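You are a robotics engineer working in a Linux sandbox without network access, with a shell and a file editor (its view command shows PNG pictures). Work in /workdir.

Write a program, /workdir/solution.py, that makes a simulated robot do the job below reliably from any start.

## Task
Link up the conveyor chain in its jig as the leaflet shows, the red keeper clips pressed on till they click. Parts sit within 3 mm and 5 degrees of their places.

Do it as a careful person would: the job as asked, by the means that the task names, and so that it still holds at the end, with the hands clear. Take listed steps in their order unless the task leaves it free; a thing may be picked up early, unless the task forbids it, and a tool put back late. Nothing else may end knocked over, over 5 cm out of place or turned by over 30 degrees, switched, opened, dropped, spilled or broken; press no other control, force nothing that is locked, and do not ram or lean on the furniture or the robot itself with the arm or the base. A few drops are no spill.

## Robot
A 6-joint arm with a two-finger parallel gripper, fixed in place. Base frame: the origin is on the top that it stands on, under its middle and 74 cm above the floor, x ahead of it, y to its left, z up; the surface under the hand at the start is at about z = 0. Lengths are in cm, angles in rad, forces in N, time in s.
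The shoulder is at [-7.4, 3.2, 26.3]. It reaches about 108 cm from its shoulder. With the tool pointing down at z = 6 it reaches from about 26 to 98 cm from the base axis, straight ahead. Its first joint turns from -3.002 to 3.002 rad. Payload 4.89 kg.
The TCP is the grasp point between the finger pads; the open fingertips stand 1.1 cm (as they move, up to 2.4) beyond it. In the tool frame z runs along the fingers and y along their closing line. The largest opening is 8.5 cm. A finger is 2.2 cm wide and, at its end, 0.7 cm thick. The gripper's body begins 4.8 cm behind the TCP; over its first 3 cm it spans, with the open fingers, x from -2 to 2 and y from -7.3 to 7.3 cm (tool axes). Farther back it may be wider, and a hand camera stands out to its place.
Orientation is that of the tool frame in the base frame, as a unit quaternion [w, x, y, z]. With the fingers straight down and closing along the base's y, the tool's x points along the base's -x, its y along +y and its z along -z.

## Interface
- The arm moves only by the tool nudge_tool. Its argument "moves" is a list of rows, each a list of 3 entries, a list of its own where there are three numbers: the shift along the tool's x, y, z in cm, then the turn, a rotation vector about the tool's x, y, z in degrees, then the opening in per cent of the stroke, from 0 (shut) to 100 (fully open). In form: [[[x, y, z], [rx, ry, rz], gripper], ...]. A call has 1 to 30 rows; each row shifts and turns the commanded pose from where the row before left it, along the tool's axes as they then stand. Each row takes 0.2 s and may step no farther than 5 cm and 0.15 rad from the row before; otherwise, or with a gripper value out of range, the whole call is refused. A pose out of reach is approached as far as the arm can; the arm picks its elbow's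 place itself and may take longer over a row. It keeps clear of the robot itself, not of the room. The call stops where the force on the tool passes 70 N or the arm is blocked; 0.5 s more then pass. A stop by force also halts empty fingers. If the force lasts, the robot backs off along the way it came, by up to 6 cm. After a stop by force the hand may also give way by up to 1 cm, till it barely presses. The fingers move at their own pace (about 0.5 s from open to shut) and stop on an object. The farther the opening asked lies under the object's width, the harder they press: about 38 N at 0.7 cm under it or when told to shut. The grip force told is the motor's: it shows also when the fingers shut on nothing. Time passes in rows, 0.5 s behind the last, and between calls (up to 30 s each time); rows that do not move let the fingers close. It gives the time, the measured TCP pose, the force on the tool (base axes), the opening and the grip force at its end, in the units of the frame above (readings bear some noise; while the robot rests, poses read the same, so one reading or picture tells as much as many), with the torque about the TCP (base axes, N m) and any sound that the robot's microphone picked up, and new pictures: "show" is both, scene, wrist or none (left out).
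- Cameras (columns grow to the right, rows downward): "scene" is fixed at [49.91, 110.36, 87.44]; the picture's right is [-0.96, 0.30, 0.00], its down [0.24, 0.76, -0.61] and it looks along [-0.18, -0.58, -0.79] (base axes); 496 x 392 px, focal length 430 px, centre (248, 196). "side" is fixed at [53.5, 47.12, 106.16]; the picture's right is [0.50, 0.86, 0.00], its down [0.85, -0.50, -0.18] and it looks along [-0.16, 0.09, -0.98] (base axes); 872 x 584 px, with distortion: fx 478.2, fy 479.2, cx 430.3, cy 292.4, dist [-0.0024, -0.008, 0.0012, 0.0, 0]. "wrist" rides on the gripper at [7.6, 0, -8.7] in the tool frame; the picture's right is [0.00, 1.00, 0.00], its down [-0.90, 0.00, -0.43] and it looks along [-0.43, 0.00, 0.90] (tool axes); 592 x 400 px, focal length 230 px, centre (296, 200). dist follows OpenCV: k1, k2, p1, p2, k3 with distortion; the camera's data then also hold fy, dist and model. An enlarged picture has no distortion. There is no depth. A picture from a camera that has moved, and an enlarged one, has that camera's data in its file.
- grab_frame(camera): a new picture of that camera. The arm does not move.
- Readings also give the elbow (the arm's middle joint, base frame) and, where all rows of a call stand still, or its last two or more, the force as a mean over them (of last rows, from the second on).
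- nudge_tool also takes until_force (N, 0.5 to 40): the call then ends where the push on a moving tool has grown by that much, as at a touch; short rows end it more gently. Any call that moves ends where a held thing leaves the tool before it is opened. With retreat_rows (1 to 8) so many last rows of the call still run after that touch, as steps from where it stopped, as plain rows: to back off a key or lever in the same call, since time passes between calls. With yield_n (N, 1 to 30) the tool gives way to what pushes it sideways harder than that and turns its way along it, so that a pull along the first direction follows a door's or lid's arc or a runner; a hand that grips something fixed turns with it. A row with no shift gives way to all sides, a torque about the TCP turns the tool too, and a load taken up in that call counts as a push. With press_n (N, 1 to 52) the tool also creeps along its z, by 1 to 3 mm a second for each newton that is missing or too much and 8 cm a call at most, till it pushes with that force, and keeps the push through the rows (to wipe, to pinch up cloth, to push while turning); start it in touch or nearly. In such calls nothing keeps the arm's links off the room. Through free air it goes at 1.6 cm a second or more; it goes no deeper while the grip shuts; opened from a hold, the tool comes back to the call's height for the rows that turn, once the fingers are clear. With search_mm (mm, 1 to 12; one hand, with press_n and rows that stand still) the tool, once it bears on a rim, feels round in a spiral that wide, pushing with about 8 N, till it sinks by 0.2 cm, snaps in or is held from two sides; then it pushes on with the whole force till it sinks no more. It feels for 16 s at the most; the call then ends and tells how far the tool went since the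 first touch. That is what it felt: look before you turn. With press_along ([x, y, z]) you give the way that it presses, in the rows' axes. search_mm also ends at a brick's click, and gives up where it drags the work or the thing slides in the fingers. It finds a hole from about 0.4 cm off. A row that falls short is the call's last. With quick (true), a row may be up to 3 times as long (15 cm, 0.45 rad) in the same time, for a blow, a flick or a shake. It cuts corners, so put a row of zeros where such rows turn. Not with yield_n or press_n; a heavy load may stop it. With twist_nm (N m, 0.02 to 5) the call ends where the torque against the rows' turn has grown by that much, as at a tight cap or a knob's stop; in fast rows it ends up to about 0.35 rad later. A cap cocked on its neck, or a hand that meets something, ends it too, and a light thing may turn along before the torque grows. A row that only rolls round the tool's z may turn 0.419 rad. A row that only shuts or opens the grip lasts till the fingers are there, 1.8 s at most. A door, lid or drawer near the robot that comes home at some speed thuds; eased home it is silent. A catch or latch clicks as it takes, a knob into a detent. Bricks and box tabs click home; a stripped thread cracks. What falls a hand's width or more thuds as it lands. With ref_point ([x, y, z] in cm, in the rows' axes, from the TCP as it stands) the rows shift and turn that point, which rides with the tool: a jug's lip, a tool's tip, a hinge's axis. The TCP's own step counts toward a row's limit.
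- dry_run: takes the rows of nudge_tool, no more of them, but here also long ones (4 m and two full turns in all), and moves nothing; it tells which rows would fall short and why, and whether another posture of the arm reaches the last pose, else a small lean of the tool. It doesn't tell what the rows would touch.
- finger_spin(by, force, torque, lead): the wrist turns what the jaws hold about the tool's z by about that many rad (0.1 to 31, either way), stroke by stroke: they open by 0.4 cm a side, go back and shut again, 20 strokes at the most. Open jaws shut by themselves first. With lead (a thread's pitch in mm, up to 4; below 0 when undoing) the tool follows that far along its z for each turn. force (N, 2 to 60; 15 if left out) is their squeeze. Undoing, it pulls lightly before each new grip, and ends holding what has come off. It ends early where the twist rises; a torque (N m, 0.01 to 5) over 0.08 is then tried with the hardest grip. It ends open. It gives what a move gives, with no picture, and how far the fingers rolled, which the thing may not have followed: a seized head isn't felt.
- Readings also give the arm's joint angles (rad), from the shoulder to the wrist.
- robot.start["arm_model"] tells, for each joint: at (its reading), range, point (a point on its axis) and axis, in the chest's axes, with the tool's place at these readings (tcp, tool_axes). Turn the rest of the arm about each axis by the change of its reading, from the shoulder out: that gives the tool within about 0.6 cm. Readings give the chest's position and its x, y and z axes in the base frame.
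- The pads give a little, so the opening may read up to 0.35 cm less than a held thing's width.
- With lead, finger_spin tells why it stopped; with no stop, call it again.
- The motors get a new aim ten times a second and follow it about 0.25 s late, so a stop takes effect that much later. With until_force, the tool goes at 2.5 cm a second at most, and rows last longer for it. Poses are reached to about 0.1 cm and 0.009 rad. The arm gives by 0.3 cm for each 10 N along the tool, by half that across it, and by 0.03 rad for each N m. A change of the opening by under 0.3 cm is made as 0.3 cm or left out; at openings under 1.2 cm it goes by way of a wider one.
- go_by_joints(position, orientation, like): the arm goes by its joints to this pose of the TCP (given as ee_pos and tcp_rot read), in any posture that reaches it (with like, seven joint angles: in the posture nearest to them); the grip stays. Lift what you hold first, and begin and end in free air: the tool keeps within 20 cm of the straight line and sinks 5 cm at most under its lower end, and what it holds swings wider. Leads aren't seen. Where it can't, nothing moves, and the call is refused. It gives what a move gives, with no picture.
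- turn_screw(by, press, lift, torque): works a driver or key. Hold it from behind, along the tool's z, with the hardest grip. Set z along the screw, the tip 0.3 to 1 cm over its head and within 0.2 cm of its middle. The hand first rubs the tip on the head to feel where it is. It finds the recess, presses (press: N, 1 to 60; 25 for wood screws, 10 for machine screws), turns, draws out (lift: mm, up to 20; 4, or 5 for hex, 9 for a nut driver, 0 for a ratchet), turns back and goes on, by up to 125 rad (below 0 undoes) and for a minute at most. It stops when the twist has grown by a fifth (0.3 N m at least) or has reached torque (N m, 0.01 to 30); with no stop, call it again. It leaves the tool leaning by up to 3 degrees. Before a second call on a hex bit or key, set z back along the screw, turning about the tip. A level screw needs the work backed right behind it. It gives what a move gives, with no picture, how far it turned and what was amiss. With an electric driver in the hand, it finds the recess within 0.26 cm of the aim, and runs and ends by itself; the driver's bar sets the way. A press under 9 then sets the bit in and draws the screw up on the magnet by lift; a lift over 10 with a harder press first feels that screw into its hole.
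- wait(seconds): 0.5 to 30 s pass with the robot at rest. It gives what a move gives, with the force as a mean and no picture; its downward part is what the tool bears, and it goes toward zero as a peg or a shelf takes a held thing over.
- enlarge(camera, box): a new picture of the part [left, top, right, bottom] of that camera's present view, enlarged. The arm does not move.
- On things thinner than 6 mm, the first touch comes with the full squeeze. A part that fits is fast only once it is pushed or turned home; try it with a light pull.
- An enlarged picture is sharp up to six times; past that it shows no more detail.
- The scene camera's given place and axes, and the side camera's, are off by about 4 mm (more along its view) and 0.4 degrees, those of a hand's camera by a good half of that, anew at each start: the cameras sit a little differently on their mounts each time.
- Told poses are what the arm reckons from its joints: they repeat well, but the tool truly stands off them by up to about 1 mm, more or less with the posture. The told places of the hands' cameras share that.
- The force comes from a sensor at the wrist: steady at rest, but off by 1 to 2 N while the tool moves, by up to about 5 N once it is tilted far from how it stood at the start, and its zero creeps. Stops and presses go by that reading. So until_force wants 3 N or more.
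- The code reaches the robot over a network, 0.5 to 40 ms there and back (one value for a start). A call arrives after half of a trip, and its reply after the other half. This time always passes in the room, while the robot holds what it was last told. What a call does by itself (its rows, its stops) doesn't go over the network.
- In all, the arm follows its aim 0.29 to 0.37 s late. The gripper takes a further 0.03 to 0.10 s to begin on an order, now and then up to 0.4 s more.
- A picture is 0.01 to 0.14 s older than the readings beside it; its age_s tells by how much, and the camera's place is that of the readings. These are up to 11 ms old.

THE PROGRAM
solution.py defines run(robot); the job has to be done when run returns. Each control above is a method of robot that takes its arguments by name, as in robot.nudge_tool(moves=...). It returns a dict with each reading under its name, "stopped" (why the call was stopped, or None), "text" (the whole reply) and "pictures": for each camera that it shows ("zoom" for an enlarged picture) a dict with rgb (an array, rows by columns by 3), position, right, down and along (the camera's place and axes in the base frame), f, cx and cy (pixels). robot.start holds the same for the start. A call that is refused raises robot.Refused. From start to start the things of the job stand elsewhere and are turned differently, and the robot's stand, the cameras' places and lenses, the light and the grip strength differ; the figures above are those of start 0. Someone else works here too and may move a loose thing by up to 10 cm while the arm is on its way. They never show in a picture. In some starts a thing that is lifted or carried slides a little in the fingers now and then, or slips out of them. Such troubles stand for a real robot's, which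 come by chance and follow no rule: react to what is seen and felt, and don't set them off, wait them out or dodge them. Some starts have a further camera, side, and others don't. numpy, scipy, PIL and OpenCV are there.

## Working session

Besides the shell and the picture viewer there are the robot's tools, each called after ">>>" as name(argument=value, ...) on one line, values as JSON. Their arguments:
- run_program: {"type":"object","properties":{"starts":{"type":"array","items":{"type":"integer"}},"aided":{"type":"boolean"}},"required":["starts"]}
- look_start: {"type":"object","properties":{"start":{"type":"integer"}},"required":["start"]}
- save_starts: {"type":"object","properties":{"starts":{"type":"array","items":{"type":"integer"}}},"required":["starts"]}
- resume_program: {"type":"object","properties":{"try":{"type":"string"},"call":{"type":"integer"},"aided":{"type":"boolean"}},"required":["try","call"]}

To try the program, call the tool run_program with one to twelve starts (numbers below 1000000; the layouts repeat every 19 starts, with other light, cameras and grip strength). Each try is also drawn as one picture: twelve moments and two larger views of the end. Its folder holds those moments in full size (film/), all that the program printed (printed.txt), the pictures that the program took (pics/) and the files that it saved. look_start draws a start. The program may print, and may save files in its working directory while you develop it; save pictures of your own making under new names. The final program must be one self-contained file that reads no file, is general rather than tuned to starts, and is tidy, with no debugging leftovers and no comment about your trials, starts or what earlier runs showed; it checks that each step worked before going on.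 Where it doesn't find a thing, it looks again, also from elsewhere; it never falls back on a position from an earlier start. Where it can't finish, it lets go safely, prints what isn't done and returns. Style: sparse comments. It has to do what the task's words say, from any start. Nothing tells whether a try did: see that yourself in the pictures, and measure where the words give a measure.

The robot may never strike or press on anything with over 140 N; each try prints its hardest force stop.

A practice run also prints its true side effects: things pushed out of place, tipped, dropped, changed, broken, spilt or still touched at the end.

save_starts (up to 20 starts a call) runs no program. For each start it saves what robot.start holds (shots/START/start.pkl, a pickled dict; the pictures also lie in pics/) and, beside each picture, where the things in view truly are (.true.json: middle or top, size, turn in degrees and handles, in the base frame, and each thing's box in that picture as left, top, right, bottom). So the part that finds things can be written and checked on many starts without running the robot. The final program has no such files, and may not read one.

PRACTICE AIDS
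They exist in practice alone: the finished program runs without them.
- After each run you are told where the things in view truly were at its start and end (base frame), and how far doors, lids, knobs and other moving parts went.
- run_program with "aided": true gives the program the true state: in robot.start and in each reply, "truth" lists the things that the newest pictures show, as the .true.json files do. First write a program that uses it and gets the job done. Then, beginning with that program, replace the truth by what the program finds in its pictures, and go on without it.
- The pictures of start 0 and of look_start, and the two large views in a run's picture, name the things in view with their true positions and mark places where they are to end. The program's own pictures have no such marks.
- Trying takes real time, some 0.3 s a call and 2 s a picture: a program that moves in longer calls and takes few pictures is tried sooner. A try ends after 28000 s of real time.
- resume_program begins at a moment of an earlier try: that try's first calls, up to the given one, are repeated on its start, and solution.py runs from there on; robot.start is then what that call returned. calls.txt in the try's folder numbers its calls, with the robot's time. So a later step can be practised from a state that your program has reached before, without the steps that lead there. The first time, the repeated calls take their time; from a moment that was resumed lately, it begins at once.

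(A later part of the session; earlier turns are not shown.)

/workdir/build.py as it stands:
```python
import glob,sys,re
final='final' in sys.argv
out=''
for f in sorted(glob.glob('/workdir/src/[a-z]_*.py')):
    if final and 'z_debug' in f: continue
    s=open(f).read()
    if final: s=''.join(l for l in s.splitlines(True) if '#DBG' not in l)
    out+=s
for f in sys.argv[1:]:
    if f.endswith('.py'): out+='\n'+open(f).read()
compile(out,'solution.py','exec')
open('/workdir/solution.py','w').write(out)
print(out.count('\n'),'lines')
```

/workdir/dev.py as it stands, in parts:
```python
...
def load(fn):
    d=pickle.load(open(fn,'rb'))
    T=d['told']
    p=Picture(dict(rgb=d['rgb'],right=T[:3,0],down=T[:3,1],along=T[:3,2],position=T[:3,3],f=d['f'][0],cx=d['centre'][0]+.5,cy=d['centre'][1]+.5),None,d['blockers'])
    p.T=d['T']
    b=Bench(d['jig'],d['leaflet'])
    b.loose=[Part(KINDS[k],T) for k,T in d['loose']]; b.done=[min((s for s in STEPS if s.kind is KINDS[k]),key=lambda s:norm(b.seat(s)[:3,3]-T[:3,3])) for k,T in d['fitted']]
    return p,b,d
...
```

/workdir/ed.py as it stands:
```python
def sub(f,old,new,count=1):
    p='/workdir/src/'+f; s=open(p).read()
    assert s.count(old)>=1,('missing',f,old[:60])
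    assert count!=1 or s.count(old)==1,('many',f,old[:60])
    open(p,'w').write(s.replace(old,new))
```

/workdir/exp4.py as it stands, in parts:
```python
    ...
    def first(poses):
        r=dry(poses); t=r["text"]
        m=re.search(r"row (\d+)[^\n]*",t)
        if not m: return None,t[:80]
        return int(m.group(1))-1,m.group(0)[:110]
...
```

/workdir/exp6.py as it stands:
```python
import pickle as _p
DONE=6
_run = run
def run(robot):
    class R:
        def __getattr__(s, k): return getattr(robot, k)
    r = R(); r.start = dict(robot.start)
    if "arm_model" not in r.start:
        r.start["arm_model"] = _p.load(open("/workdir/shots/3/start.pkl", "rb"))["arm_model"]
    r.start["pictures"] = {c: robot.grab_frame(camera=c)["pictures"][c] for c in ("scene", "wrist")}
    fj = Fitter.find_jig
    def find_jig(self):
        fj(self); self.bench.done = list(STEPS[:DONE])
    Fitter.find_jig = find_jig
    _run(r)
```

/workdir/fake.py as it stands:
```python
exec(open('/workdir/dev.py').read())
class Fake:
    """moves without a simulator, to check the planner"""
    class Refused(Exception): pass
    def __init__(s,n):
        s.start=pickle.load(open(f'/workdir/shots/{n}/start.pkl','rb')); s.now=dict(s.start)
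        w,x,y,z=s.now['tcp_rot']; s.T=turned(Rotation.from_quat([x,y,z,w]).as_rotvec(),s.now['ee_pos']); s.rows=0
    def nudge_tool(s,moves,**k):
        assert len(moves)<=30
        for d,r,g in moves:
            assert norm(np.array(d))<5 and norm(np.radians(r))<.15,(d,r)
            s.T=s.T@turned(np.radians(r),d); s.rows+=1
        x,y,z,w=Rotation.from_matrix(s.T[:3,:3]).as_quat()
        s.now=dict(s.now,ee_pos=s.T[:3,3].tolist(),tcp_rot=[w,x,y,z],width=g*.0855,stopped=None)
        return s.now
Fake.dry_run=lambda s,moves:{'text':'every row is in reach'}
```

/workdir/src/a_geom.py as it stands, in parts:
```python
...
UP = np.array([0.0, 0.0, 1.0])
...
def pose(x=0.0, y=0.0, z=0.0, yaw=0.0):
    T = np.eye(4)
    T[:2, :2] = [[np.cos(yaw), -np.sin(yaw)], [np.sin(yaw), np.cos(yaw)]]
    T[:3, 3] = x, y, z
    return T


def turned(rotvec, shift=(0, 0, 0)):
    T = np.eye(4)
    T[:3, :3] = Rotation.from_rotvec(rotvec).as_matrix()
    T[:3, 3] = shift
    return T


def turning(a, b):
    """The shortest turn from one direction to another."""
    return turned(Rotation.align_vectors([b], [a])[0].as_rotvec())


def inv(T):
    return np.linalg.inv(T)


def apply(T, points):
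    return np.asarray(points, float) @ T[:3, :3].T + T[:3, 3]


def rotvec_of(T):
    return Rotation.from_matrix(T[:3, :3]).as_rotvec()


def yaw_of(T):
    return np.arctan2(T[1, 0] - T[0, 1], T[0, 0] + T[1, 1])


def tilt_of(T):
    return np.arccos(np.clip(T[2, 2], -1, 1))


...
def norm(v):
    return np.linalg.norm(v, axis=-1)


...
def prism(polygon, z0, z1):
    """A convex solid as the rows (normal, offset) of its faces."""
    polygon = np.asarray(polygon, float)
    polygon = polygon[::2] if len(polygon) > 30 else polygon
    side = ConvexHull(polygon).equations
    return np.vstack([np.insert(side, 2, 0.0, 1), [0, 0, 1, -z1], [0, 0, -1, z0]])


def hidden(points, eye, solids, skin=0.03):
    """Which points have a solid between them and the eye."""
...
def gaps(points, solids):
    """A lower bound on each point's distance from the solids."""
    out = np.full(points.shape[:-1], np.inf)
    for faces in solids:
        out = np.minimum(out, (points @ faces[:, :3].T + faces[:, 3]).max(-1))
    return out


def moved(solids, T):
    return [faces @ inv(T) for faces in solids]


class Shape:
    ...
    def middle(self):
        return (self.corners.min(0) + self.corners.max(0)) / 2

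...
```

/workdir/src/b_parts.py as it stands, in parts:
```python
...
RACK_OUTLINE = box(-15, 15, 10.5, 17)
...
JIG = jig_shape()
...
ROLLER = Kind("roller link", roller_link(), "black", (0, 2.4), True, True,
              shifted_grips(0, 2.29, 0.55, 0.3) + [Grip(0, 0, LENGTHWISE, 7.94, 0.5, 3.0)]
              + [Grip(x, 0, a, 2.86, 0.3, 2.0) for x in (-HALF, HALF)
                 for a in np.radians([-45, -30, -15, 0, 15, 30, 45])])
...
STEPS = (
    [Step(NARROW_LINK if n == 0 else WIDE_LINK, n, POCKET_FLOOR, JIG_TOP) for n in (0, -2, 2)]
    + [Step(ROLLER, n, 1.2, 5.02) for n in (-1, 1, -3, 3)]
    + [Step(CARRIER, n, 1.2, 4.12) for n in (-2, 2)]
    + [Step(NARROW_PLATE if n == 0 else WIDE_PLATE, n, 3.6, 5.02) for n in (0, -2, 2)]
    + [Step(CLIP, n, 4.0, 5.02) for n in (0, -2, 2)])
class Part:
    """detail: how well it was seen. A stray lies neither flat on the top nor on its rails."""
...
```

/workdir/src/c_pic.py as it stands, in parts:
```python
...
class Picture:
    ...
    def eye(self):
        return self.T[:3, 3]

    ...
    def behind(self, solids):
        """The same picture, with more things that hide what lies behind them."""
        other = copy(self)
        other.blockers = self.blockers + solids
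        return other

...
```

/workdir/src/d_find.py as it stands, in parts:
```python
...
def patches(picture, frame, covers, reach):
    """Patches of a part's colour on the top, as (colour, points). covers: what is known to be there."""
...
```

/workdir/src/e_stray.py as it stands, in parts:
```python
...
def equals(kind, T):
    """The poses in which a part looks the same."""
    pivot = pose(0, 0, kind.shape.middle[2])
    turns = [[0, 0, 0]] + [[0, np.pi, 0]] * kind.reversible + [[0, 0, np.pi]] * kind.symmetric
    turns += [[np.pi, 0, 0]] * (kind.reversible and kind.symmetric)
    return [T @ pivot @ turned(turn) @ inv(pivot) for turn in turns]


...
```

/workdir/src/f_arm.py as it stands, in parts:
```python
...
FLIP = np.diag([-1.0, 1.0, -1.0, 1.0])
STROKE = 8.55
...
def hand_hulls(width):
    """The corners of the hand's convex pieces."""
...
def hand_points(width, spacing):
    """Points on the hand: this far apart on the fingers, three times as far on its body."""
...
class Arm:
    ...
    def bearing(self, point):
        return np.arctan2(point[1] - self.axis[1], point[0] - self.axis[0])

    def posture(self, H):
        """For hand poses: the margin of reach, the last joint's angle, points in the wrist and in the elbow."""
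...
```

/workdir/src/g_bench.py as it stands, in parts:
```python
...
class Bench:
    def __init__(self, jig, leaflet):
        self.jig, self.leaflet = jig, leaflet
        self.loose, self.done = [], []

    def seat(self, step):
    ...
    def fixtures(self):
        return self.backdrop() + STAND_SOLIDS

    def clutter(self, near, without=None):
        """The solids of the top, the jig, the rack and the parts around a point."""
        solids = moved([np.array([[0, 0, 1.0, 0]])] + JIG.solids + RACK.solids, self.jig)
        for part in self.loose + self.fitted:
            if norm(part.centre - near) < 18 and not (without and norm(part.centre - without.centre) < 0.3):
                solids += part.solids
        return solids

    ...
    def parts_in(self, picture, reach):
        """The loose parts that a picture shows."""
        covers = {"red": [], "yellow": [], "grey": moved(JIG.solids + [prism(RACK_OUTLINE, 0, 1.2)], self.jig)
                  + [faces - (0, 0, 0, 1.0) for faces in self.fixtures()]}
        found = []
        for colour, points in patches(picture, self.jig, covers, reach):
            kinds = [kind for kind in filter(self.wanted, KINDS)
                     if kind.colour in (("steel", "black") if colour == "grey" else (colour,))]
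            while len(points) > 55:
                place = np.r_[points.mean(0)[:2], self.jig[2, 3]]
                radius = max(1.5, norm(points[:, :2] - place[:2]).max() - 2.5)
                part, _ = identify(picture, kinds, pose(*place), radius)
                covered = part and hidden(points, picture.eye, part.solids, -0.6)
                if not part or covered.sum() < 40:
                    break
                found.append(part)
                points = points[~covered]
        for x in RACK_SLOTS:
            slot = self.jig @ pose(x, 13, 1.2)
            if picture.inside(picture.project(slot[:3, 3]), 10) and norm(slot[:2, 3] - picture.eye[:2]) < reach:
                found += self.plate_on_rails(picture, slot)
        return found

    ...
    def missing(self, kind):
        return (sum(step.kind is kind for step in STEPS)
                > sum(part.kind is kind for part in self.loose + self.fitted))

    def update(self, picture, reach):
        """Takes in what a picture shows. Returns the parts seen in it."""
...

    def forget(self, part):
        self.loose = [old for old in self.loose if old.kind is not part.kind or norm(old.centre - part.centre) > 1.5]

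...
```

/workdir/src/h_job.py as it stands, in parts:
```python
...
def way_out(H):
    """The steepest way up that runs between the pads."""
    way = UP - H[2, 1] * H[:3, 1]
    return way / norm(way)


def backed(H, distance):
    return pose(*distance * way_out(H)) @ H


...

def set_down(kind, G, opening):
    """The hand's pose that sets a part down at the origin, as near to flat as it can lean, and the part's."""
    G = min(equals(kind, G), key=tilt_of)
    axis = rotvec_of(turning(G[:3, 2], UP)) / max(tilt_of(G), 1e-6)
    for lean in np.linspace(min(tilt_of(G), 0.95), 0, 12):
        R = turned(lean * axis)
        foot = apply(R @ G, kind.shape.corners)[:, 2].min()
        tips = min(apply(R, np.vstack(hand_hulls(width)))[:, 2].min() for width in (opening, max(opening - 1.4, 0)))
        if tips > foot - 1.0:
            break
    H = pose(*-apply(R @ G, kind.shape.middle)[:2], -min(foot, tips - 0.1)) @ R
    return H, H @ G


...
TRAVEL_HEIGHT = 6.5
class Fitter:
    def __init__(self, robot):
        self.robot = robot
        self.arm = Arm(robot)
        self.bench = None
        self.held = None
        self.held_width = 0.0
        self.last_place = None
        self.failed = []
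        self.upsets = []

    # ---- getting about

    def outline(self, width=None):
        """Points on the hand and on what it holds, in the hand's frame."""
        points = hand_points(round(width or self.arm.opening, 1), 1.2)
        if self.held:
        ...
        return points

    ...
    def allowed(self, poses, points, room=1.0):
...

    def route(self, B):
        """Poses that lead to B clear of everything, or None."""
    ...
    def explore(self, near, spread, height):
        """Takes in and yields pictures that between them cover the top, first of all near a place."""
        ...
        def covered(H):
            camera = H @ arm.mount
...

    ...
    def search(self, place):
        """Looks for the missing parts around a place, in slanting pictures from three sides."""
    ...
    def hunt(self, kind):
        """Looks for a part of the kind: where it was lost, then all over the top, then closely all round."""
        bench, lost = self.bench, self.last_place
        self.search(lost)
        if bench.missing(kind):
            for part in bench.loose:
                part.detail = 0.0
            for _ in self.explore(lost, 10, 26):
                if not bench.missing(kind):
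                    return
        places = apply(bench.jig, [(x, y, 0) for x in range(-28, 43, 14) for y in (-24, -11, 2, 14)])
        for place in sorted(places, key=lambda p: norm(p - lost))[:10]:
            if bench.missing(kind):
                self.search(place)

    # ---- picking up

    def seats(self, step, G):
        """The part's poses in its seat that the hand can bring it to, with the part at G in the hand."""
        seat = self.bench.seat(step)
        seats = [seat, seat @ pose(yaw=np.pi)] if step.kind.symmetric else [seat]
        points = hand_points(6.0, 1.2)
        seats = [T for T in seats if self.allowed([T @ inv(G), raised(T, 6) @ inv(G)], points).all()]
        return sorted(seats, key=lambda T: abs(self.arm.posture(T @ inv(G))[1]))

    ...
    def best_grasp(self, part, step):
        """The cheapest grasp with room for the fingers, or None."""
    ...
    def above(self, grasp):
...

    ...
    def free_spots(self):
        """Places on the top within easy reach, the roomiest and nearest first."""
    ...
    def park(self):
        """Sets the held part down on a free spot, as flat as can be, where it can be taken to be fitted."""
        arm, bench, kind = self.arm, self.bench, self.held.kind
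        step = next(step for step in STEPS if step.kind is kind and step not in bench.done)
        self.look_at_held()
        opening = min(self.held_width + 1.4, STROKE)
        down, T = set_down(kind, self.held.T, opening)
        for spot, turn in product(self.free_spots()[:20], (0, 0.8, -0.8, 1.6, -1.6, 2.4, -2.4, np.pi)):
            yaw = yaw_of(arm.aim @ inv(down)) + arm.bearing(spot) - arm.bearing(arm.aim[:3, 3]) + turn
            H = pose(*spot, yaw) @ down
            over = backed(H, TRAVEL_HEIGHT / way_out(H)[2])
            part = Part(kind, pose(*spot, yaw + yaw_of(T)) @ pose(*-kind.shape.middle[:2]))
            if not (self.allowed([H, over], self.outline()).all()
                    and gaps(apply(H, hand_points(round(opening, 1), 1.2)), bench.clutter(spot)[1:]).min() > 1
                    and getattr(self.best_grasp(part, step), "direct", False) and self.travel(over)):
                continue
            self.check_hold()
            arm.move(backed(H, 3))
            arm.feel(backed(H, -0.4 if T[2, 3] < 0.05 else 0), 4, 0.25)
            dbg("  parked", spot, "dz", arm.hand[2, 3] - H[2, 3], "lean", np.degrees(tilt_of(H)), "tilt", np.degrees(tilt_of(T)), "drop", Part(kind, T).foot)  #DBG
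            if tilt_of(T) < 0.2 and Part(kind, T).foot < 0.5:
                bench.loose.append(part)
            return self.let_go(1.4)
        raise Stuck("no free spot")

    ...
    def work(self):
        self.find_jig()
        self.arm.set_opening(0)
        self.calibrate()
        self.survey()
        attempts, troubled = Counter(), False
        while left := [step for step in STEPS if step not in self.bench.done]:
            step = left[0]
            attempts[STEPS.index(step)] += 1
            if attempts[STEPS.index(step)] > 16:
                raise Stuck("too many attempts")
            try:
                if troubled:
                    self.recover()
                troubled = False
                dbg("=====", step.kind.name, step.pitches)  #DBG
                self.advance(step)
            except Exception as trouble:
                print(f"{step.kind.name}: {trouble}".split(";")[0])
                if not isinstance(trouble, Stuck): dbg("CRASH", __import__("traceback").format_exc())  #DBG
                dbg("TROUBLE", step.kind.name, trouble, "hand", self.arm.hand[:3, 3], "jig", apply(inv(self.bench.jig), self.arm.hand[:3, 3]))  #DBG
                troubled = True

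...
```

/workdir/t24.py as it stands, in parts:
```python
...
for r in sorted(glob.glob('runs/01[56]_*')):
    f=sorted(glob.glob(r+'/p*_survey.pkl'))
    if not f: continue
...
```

```bash
cd /workdir && cat > t43.py <<'EOF'
exec(open('/workdir/fake.py').read())
def dbg(*a): print(*a)
dbg_picture=dbg_call=lambda *a,**k:None
p,b,d=load('runs/034_start210/p017_close.pkl')
r=Fake(1); f=Fitter(r); f.bench=b
print([(q.kind.name,q.centre[:2].round(0).tolist()) for q in b.loose], len(b.done))
step=STEPS[6]
T=pose(81.4,-43.5,1.43,np.radians(51))@turned([np.pi/2,0,0])@pose(*-ROLLER.shape.middle)
q=Part(ROLLER,T,stray=True); b.loose.append(q)
g=f.best_grasp(q,step)
H=T@inv(g.G)
print(g.width,g.cost,'lean',np.degrees(tilt_of(H)),'askew',np.degrees(min(map(tilt_of,equals(ROLLER,g.G)))),H)
b.forget(q); f.held=Part(ROLLER,g.G); f.held_width=g.width
arm=f.arm; arm.aim=f.above(g); arm.opening=max(g.width-1,0)
opening=min(f.held_width+1.4,STROKE)
down,T=set_down(ROLLER,g.G,opening)
print('down lean',np.degrees(tilt_of(down)),'tilt',np.degrees(tilt_of(T)),down)
from collections import Counter
why=Counter()
for spot, turn in product(f.free_spots()[:20], (0, 0.8, -0.8, 1.6, -1.6, 2.4, -2.4, np.pi)):
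    yaw = yaw_of(arm.aim @ inv(down)) + arm.bearing(spot) - arm.bearing(arm.aim[:3, 3]) + turn
    H = pose(*spot, yaw) @ down
    over = backed(H, TRAVEL_HEIGHT / way_out(H)[2])
    part = Part(ROLLER, pose(*spot, yaw + yaw_of(T)) @ pose(*-ROLLER.shape.middle[:2]))
    if not f.allowed([H,over],f.outline()).all(): why['allowed']+=1; w=arm.posture(H)[2][:,2].min(); why[round(w)]+=1; continue
    if not gaps(apply(H, hand_points(round(opening, 1), 1.2)), b.clutter(spot)[1:]).min() > 1: why['clutter']+=1; continue
    if not getattr(f.best_grasp(part, step), "direct", False): why['direct']+=1; continue
    if not f.route(over): why['route']+=1; continue
    why['ok']+=1
print(why)
EOF
timeout 550 python t43.py
```

```text
[('keeper clip', [73.0, -7.0]), ('wide side plate', [60.0, -2.0]), ('narrow side plate', [67.0, -11.0]), ('wide side plate', [75.0, -17.0]), ('vee carrier', [54.0, 17.0]), ('vee carrier', [85.0, -27.0]), ('keeper clip', [54.0, -39.0]), ('keeper clip', [67.0, -50.0])] 6
7.92 4.706139763039424 lean 30.000000000000053 askew 59.999999999999986 [[  0.673   0.629  -0.389  81.353]
 [ -0.545   0.777   0.315 -43.462]
 [  0.5    -0.      0.866   1.534]
 [  0.      0.      0.      1.   ]]
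down lean 54.430990537428215 tilt 5.569009462571681 [[ 0.582  0.     0.813  0.098]
 [ 0.     1.    -0.    -0.   ]
 [-0.813  0.     0.582  1.915]
 [ 0.     0.     0.     1.   ]]
Counter({'allowed': 160, 14: 108, 10: 22, 8: 20, 13: 7, 12: 3})
```

```bash
cd /workdir && cat > t44.py <<'EOF'
exec(open('/workdir/fake.py').read())
def dbg(*a): pass
dbg_picture=dbg_call=lambda *a,**k:None
import os
files=sorted(glob.glob(sys.argv[1]+'/p*_survey.pkl'))[:int(sys.argv[2])]
for fn in files:
    p,b,d=load(fn)
    reach=1.1*(p.eye[2]-b.jig[2,3])
    b.update(p,reach)
    pic=p.behind(b.fixtures()+[s for q in b.fitted for s in q.solids])
    covers = {"red": [], "yellow": [], "grey": moved(JIG.solids + [prism(RACK_OUTLINE, 0, 1.2)], b.jig) + [faces - (0, 0, 0, 1.0) for faces in b.fixtures()]}
    out=[]
    for colour,points in patches(pic,b.jig,covers,reach):
        for q in b.loose: points=points[~hidden(points,p.eye,q.solids,-0.6)] if len(points) else points
        if len(points)>55: out.append((colour,len(points),points.mean(0)[:2].round(0).tolist(), 'jig',apply(inv(b.jig),points.mean(0))[:2].round(0).tolist()))
    print(os.path.basename(fn),p.eye.round(0),out,flush=True)
EOF
timeout 570 python t44.py runs/034_start210 28
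```

```text
p007_survey.pkl [ 61. -18.  38.] [('grey', 394, [14.0, -29.0], 'jig', [-24.0, -38.0]), ('grey', 299, [83.0, -44.0], 'jig', [35.0, -1.0])]
p008_survey.pkl [ 54. -43.  38.] []
p009_survey.pkl [56. -7. 38.] []
p010_survey.pkl [36. -7. 38.] [('yellow', 199, [22.0, -52.0], 'jig', [-3.0, -48.0])]
p011_survey.pkl [ 67. -38.  38.] [('grey', 127, [81.0, -45.0], 'jig', [34.0, -2.0]), ('grey', 103, [84.0, -42.0], 'jig', [34.0, 2.0])]
p012_survey.pkl [ 55. -73.  38.] []
p013_survey.pkl [39. -3. 38.] [('grey', 164, [12.0, -29.0], 'jig', [-26.0, -39.0])]
p014_survey.pkl [ 88. -30.  38.] [('grey', 90, [80.0, -45.0], 'jig', [34.0, -3.0]), ('grey', 130, [83.0, -42.0], 'jig', [34.0, 1.0])]
p015_survey.pkl [ 16. -43.  38.] []
p016_survey.pkl [ 64. -40.  38.] [('grey', 78, [73.0, -89.0], 'jig', [59.0, -38.0]), ('grey', 104, [81.0, -45.0], 'jig', [34.0, -3.0]), ('grey', 99, [84.0, -42.0], 'jig', [34.0, 2.0])]
p020_survey.pkl [ 61. -15.  26.] []
p021_survey.pkl [ 61. -24.  26.] []
p022_survey.pkl [ 63. -19.  26.] []
p023_survey.pkl [ 68. -40.  26.] [('grey', 129, [81.0, -45.0], 'jig', [34.0, -2.0]), ('grey', 114, [84.0, -42.0], 'jig', [34.0, 2.0])]
p024_survey.pkl [ 28. -15.  26.] [('grey', 601, [25.0, -42.0], 'jig', [-8.0, -39.0])]
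p025_survey.pkl [44. 19. 26.] []
p026_survey.pkl [ 28. -39.  26.] []
p027_survey.pkl [ 93. -32.  26.] [('grey', 293, [81.0, -44.0], 'jig', [33.0, -1.0])]
p028_survey.pkl [ 51. -62.  26.] []
p029_survey.pkl [44. 10. 26.] []
p030_survey.pkl [ 21. -26.  26.] []
p031_survey.pkl [ 78. -49.  26.] [('grey', 103, [80.0, -45.0], 'jig', [34.0, -3.0])]
p032_survey.pkl [100. -21.  26.] [('grey', 138, [82.0, -43.0], 'jig', [33.0, 0.0])]
p033_survey.pkl [ 82. -11.  26.] []
p034_survey.pkl [ 56. -71.  26.] []
p035_survey.pkl [ 29. -21.  26.] [('grey', 400, [35.0, -51.0], 'jig', [6.0, -39.0])]
p036_survey.pkl [37. 20. 26.] []
p037_survey.pkl [24.  3. 26.] [('grey', 1248, [13.0, 29.0], 'jig', [-66.0, 3.0])]
```

```bash
cd /workdir && rm -f runs/034_start210/p0[5-9]*.pkl runs/034_start210/p[1-9]*.pkl && cat > tmp/e1.py <<'EOF'
from ed import sub
sub('h_job.py', '''def set_down(kind, G, opening):
    """The hand's pose that sets a part down at the origin, as near to flat as it can lean, and the part's."""
    G = min(equals(kind, G), key=tilt_of)
    axis = rotvec_of(turning(G[:3, 2], UP)) / max(tilt_of(G), 1e-6)
    for lean in np.linspace(min(tilt_of(G), 0.95), 0, 12):
        R = turned(lean * axis)
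        foot = apply(R @ G, kind.shape.corners)[:, 2].min()
        tips = min(apply(R, np.vstack(hand_hulls(width)))[:, 2].min() for width in (opening, max(opening - 1.4, 0)))
        if tips > foot - 1.0:
            break
    H = pose(*-apply(R @ G, kind.shape.middle)[:2], -min(foot, tips - 0.1)) @ R
    return H, H @ G
''', '''def ways_down(kind, G, opening):
    """Poses of the hand that set a part down at the origin, each with the part's, the flattest first."""
    G = min(equals(kind, G), key=tilt_of)
    axis = rotvec_of(turning(G[:3, 2], UP)) / max(tilt_of(G), 1e-6)
    for lean in [*np.arange(min(tilt_of(G), 0.95), 0, -0.06), 0]:
        R = turned(lean * axis)
        foot = apply(R @ G, kind.shape.corners)[:, 2].min()
        tips = min(apply(R, np.vstack(hand_hulls(width)))[:, 2].min() for width in (opening, max(opening - 1.4, 0)))
        if tips > foot - 1.0 or not lean:
            H = pose(*-apply(R @ G, kind.shape.middle)[:2], -min(foot, tips - 0.1)) @ R
            yield H, H @ G
''')
sub('h_job.py', '''        down, T = set_down(kind, self.held.T, opening)
        for spot, turn in product(self.free_spots()[:20], (0, 0.8, -0.8, 1.6, -1.6, 2.4, -2.4, np.pi)):
''', '''        for (down, T), spot, turn in product(ways_down(kind, self.held.T, opening), self.free_spots()[:20],
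                                             (0, 0.8, -0.8, 1.6, -1.6, 2.4, -2.4, np.pi)):
''')
sub('h_job.py', '''        if bench.missing(kind):
            for part in bench.loose:
                part.detail = 0.0
            for _ in self.explore(lost, 10, 26):
                if not bench.missing(kind):
                    return
        places = apply(bench.jig, [(x, y, 0) for x in range(-28, 43, 14) for y in (-24, -11, 2, 14)])
        for place in sorted(places, key=lambda p: norm(p - lost))[:10]:
            if bench.missing(kind):
                self.search(place)
''', '''        if not bench.missing(kind):
            return
        bench.oddities = []
        for part in bench.loose:
            part.detail = 0.0
        for _ in self.explore(lost, 10, 26):
            if not bench.missing(kind):
                return
        places = apply(bench.jig, [(x, y, 0) for x in range(-28, 43, 14) for y in (-24, -11, 2, 14)])
        dbg("  suspects", bench.suspects(kind))  #DBG
        for place in bench.suspects(kind)[:3] + sorted(places, key=lambda p: norm(p - lost)):
            self.search(place)
            if not bench.missing(kind):
                return
        self.vain_hunts += 1
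''')
sub('h_job.py', '''        self.upsets = []

    # ---- getting about''', '''        self.upsets = []
        self.vain_hunts = 0

    # ---- getting about''')
sub('h_job.py', '''            if attempts[STEPS.index(step)] > 16:''', '''            if attempts[STEPS.index(step)] > 16 or self.vain_hunts > 3:''')
sub('g_bench.py', '''        self.loose, self.done = [], []
''', '''        self.loose, self.done, self.oddities = [], [], []
''')
sub('g_bench.py', '''                if not part or covered.sum() < 40:
                    break
''', '''                if not part or covered.sum() < 40:
                    self.oddities.append((kinds, place))
                    break
''')
sub('g_bench.py', '''    def forget(self, part):''', '''    def suspects(self, kind):
        """Where patches of the kind's colour were seen that fit no part, the most often seen first."""
        places = [place for kinds, place in self.oddities if kind in kinds
                  and all(abs(apply(inv(self.jig), place)[:2]) < (52, 36))
                  and all(norm(place[:2] - part.centre[:2]) > 3 for part in self.loose)]
        ranked = sorted(places, key=lambda place: -sum(norm(place - other) < 5 for other in places))
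        return [place for i, place in enumerate(ranked) if all(norm(place - other) > 5 for other in ranked[:i])]

    def forget(self, part):''')
EOF
PYTHONPATH=. python tmp/e1.py && grep -n "set_down" src/*.py; cat > t45.py <<'EOF'
exec(open('/workdir/fake.py').read())
def dbg(*a): print(*a)
dbg_picture=dbg_call=lambda *a,**k:None
p,b,d=load('runs/034_start210/p017_close.pkl')
for fn in sorted(glob.glob('runs/034_start210/p0[234]*_survey.pkl')):
    pic,_,_=load(fn); b.update(pic,28.6)
print(len(b.oddities), b.suspects(ROLLER))
r=Fake(1); r.now['text']=''; f=Fitter(r); f.bench=b
step=STEPS[6]
T=pose(81.4,-43.5,1.43,np.radians(51))@turned([np.pi/2,0,0])@pose(*-ROLLER.shape.middle)
q=Part(ROLLER,T,stray=True); b.loose.append(q)
g=f.best_grasp(q,step)
b.forget(q); f.held=Part(ROLLER,g.G); f.held_width=g.width
arm=f.arm; arm.aim=f.above(g); r.T=arm.aim@FLIP; arm.opening=g.width
f.look_at_held=lambda: None
t=time.time(); f.park(); print(time.time()-t)
EOF
timeout 550 python t45.py
```

```text
10 [array([ 80.929, -45.566,  -0.009])]
  parked [ 47.694 -25.852  -0.009] dz 9.769962616701378e-15 lean 50.993243766643275 tilt 9.006756233356734 drop 0.5107576711463324
0.3001670837402344
```

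```bash
cd /workdir && python build.py exp6.py
```

```text
1964 lines
```

>>> resume_program(try="032_start210", call=189)

```text
start 210: the program ran to its end; ended at 1058 s after 405 calls; force stops 0; side effects: none; picture: runs/035_start210/film.png
truly, at the start (base frame, cm): wide pin link middle [46.6, 11.0, 2.1], turned 100.0 degrees; wide side plate middle [60.5, -2.5, 1.4], turned -45.0 degrees; narrow pin link middle [31.9, -10.3, 2.1], turned -147.0 degrees; narrow side plate middle [67.0, -10.7, 1.4], turned -45.0 degrees; wide pin link middle [30.2, -22.9, 2.1], turned -157.0 degrees; wide side plate middle [75.3, -17.3, 1.4], turned -45.0 degrees; black roller link middle [54.9, -50.1, 1.2], turned 33.0 degrees; black roller link middle [72.3, -41.6, 1.2], turned 170.0 degrees; black roller link middle [52.4, -29.8, 1.2], turned -69.0 degrees; black roller link middle [91.1, -44.9, 1.2], turned 55.0 degrees; yellow vee carrier middle [54.4, 16.6, 1.2], turned -166.0 degrees; yellow vee carrier middle [84.8, -27.2, 1.2], turned 68.0 degrees; red keeper clip middle [54.4, -38.6, 0.5], turned 34.0 degrees; red keeper clip middle [67.0, -50.0, 0.5], turned 174.0 degrees; red keeper clip middle [72.7, -6.9, 0.5], turned -65.0 degrees
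truly, at the end (base frame, cm): wide pin link middle [52.0, -11.4, 2.9], turned -45.0 degrees; wide side plate middle [52.1, -11.4, 3.8], turned -45.0 degrees; narrow pin link middle [58.4, -19.5, 2.9], turned -45.0 degrees; narrow side plate middle [58.4, -19.5, 3.8], turned -45.0 degrees; wide pin link middle [66.4, -25.8, 2.9], turned -45.0 degrees; wide side plate middle [66.4, -25.8, 3.8], turned -45.0 degrees; black roller link middle [47.6, -8.7, 2.4], turned 135.0 degrees; black roller link middle [62.0, -23.1, 2.4], turned 135.0 degrees; black roller link middle [54.8, -15.9, 2.4], turned 135.0 degrees; black roller link middle [69.1, -30.3, 2.4], turned 135.0 degrees; yellow vee carrier middle [53.8, -9.7, 2.4], turned -45.0 degrees; yellow vee carrier middle [68.2, -24.1, 2.4], turned -45.0 degrees; red keeper clip middle [58.4, -19.5, 4.5], turned 135.0 degrees; red keeper clip middle [51.2, -12.3, 4.5], turned 135.0 degrees; red keeper clip middle [65.5, -26.7, 4.5], turned 135.0 degrees; leaflet middle [81.2, 3.4, 13.3], turned -45.0 degrees
keeper clip: stopped in row 4: the held thing left the tool
The chain is linked up and its three clips are on.
```

```bash
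cd /workdir; grep -v "call\|picture" runs/035_start210/log.txt | head -32 | cut -c1-230; cat ev.sh; python build.py
```

```text
[ 10| 220] calibrated [ 58.277 -19.456  -0.002] -44.853 [ 0.04  -0.035 -0.35 ] [ 0.052 -0.101 -0.107] [0.68, 0.74, 0.69, 0.71, 0.73, 0.67]
[ 23| 281] survey 8 [('keeper clip', [72.7, -7.0]), ('wide side plate', [60.4, -2.5]), ('narrow side plate', [67.0, -10.8]), ('wide side plate', [75.4, -17.3]), ('vee carrier', [54.4, 16.7]), ('vee carrier', [84.7, -27.2]), ('keep
[ 23| 281] ===== roller link 3
[ 26| 307]   search [('roller link', 0.0)]
[ 54| 429]   suspects [array([ 80.938, -45.529,  -0.002])]
[ 57| 453]   search [('roller link', np.float64(23.5))] [ 81.217 -43.42    1.403] jig [33.164 -0.809  1.405] tilt 89.172
[ 58| 462] pick roller link STRAY [ 81.217 -43.42    1.403] -127.913 w 7.92 cost 4.73 open 8.55 direct False lean 29.173 askew 60.0 slide [0. 0. 0.]
[ 63| 467]   gripped 7.92 35.2 off [-0.026 -0.031  0.007] [-1.3, 1.4, 2.4]
[ 66| 472]   in hand [0.049 0.006 0.088] [-0.015 -0.933 -0.113] share 0.756
[ 69| 477]   parked [ 47.687 -25.847  -0.002] dz 0.075 lean 50.993 tilt 9.94 drop 0.265
[ 71| 478] ===== roller link 3
[ 72| 482] pick roller link  [ 47.671 -25.919   1.198] 50.229 w 2.29 cost 0.0 open 3.89 direct True lean 0.0 askew 0.0 slide [0. 0. 0.]
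[ 77| 489]   gripped 2.24 36.8 off [-0.02  -0.005  0.062] [0.2, 0.9, 0.1]
[ 80| 494]   in hand [-0.056  0.005  0.007] [ 0.005 -0.122  0.056] share 0.574
[ 80| 494]   jig error [ 0.009 -0.021  0.   ] share 0.713
[ 85| 498]   lined up [ 0.043 -0.013  4.079]
[ 86| 503]   down [ 0.002 -0.02   0.099] [-0.4, 0.5, -2.2]
[ 88| 505]   seated? roller link [ 0.009 -0.025  0.081] [-0.058  0.12   0.425] (0.6840582648056743, 64.67999999999999)
[ 88| 505] ===== vee carrier -2
[ 89| 509] pick vee carrier  [54.361 16.595  1.148] -165.964 w 4.8 cost 0.0 open 6.4 direct True lean 0.0 askew 0.0 slide [0. 0. 0.]
[ 94| 515]   gripped 4.79 35.5 off [ 0.032  0.029 -0.023] [-0.4, 0.6, 1.1]
[ 97| 522]   in hand [0.03  0.046 0.063] [ 0.206 -0.068  0.015] share 0.654
[ 97| 522]   jig error [0.009 0.077 0.   ] share 0.586
[102| 526]   lined up [-0.063 -0.055  3.263]
[103| 533]   down [-0.016 -0.03   0.063] [0.2, 0.9, 1.3]
[105| 535]   seated? vee carrier [ 0.039 -0.007  0.081] [-0.243  0.148  0.317] (0.830913753667629, 33.36)
[105| 535] ===== vee carrier 2
[106| 538] pick vee carrier  [ 84.823 -27.164   1.148] 68.596 w 4.8 cost 0.0 open 6.4 direct True lean 0.0 askew 0.0 slide [0. 0. 0.]
[111| 544]   gripped 4.79 35.4 off [ 0.033 -0.014  0.027] [-0.3, 1.0, 0.2]
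[114| 551]   in hand [ 0.003 -0.047  0.016] [-0.046  0.422 -0.069] share 0.644
[114| 552]   jig error [ 0.016 -0.043  0.   ] share 0.669
[119| 556]   lined up [-0.006  0.053  3.228]
#!/bin/bash
for d in "$@"; do echo "## $d"; grep -E "INJECT|TROUBLE|SLID|RETRY|NOT WHERE|UNRECOG|NOTHING|STRAY|  search \[\(|forgot|UNSEATED|PRESS|DRAG|CRASH|Error" $d/log.txt | sed 's/np.float64//g; s/stopped in row.*left the tool.*one hand/SLIP/; s/  */ /g; s/^\[ *\([0-9]*\)| *[0-9]*\]/\1/; s/open .*lean/lean/' | cut -c1-${W:-150}; done
1948 lines
```

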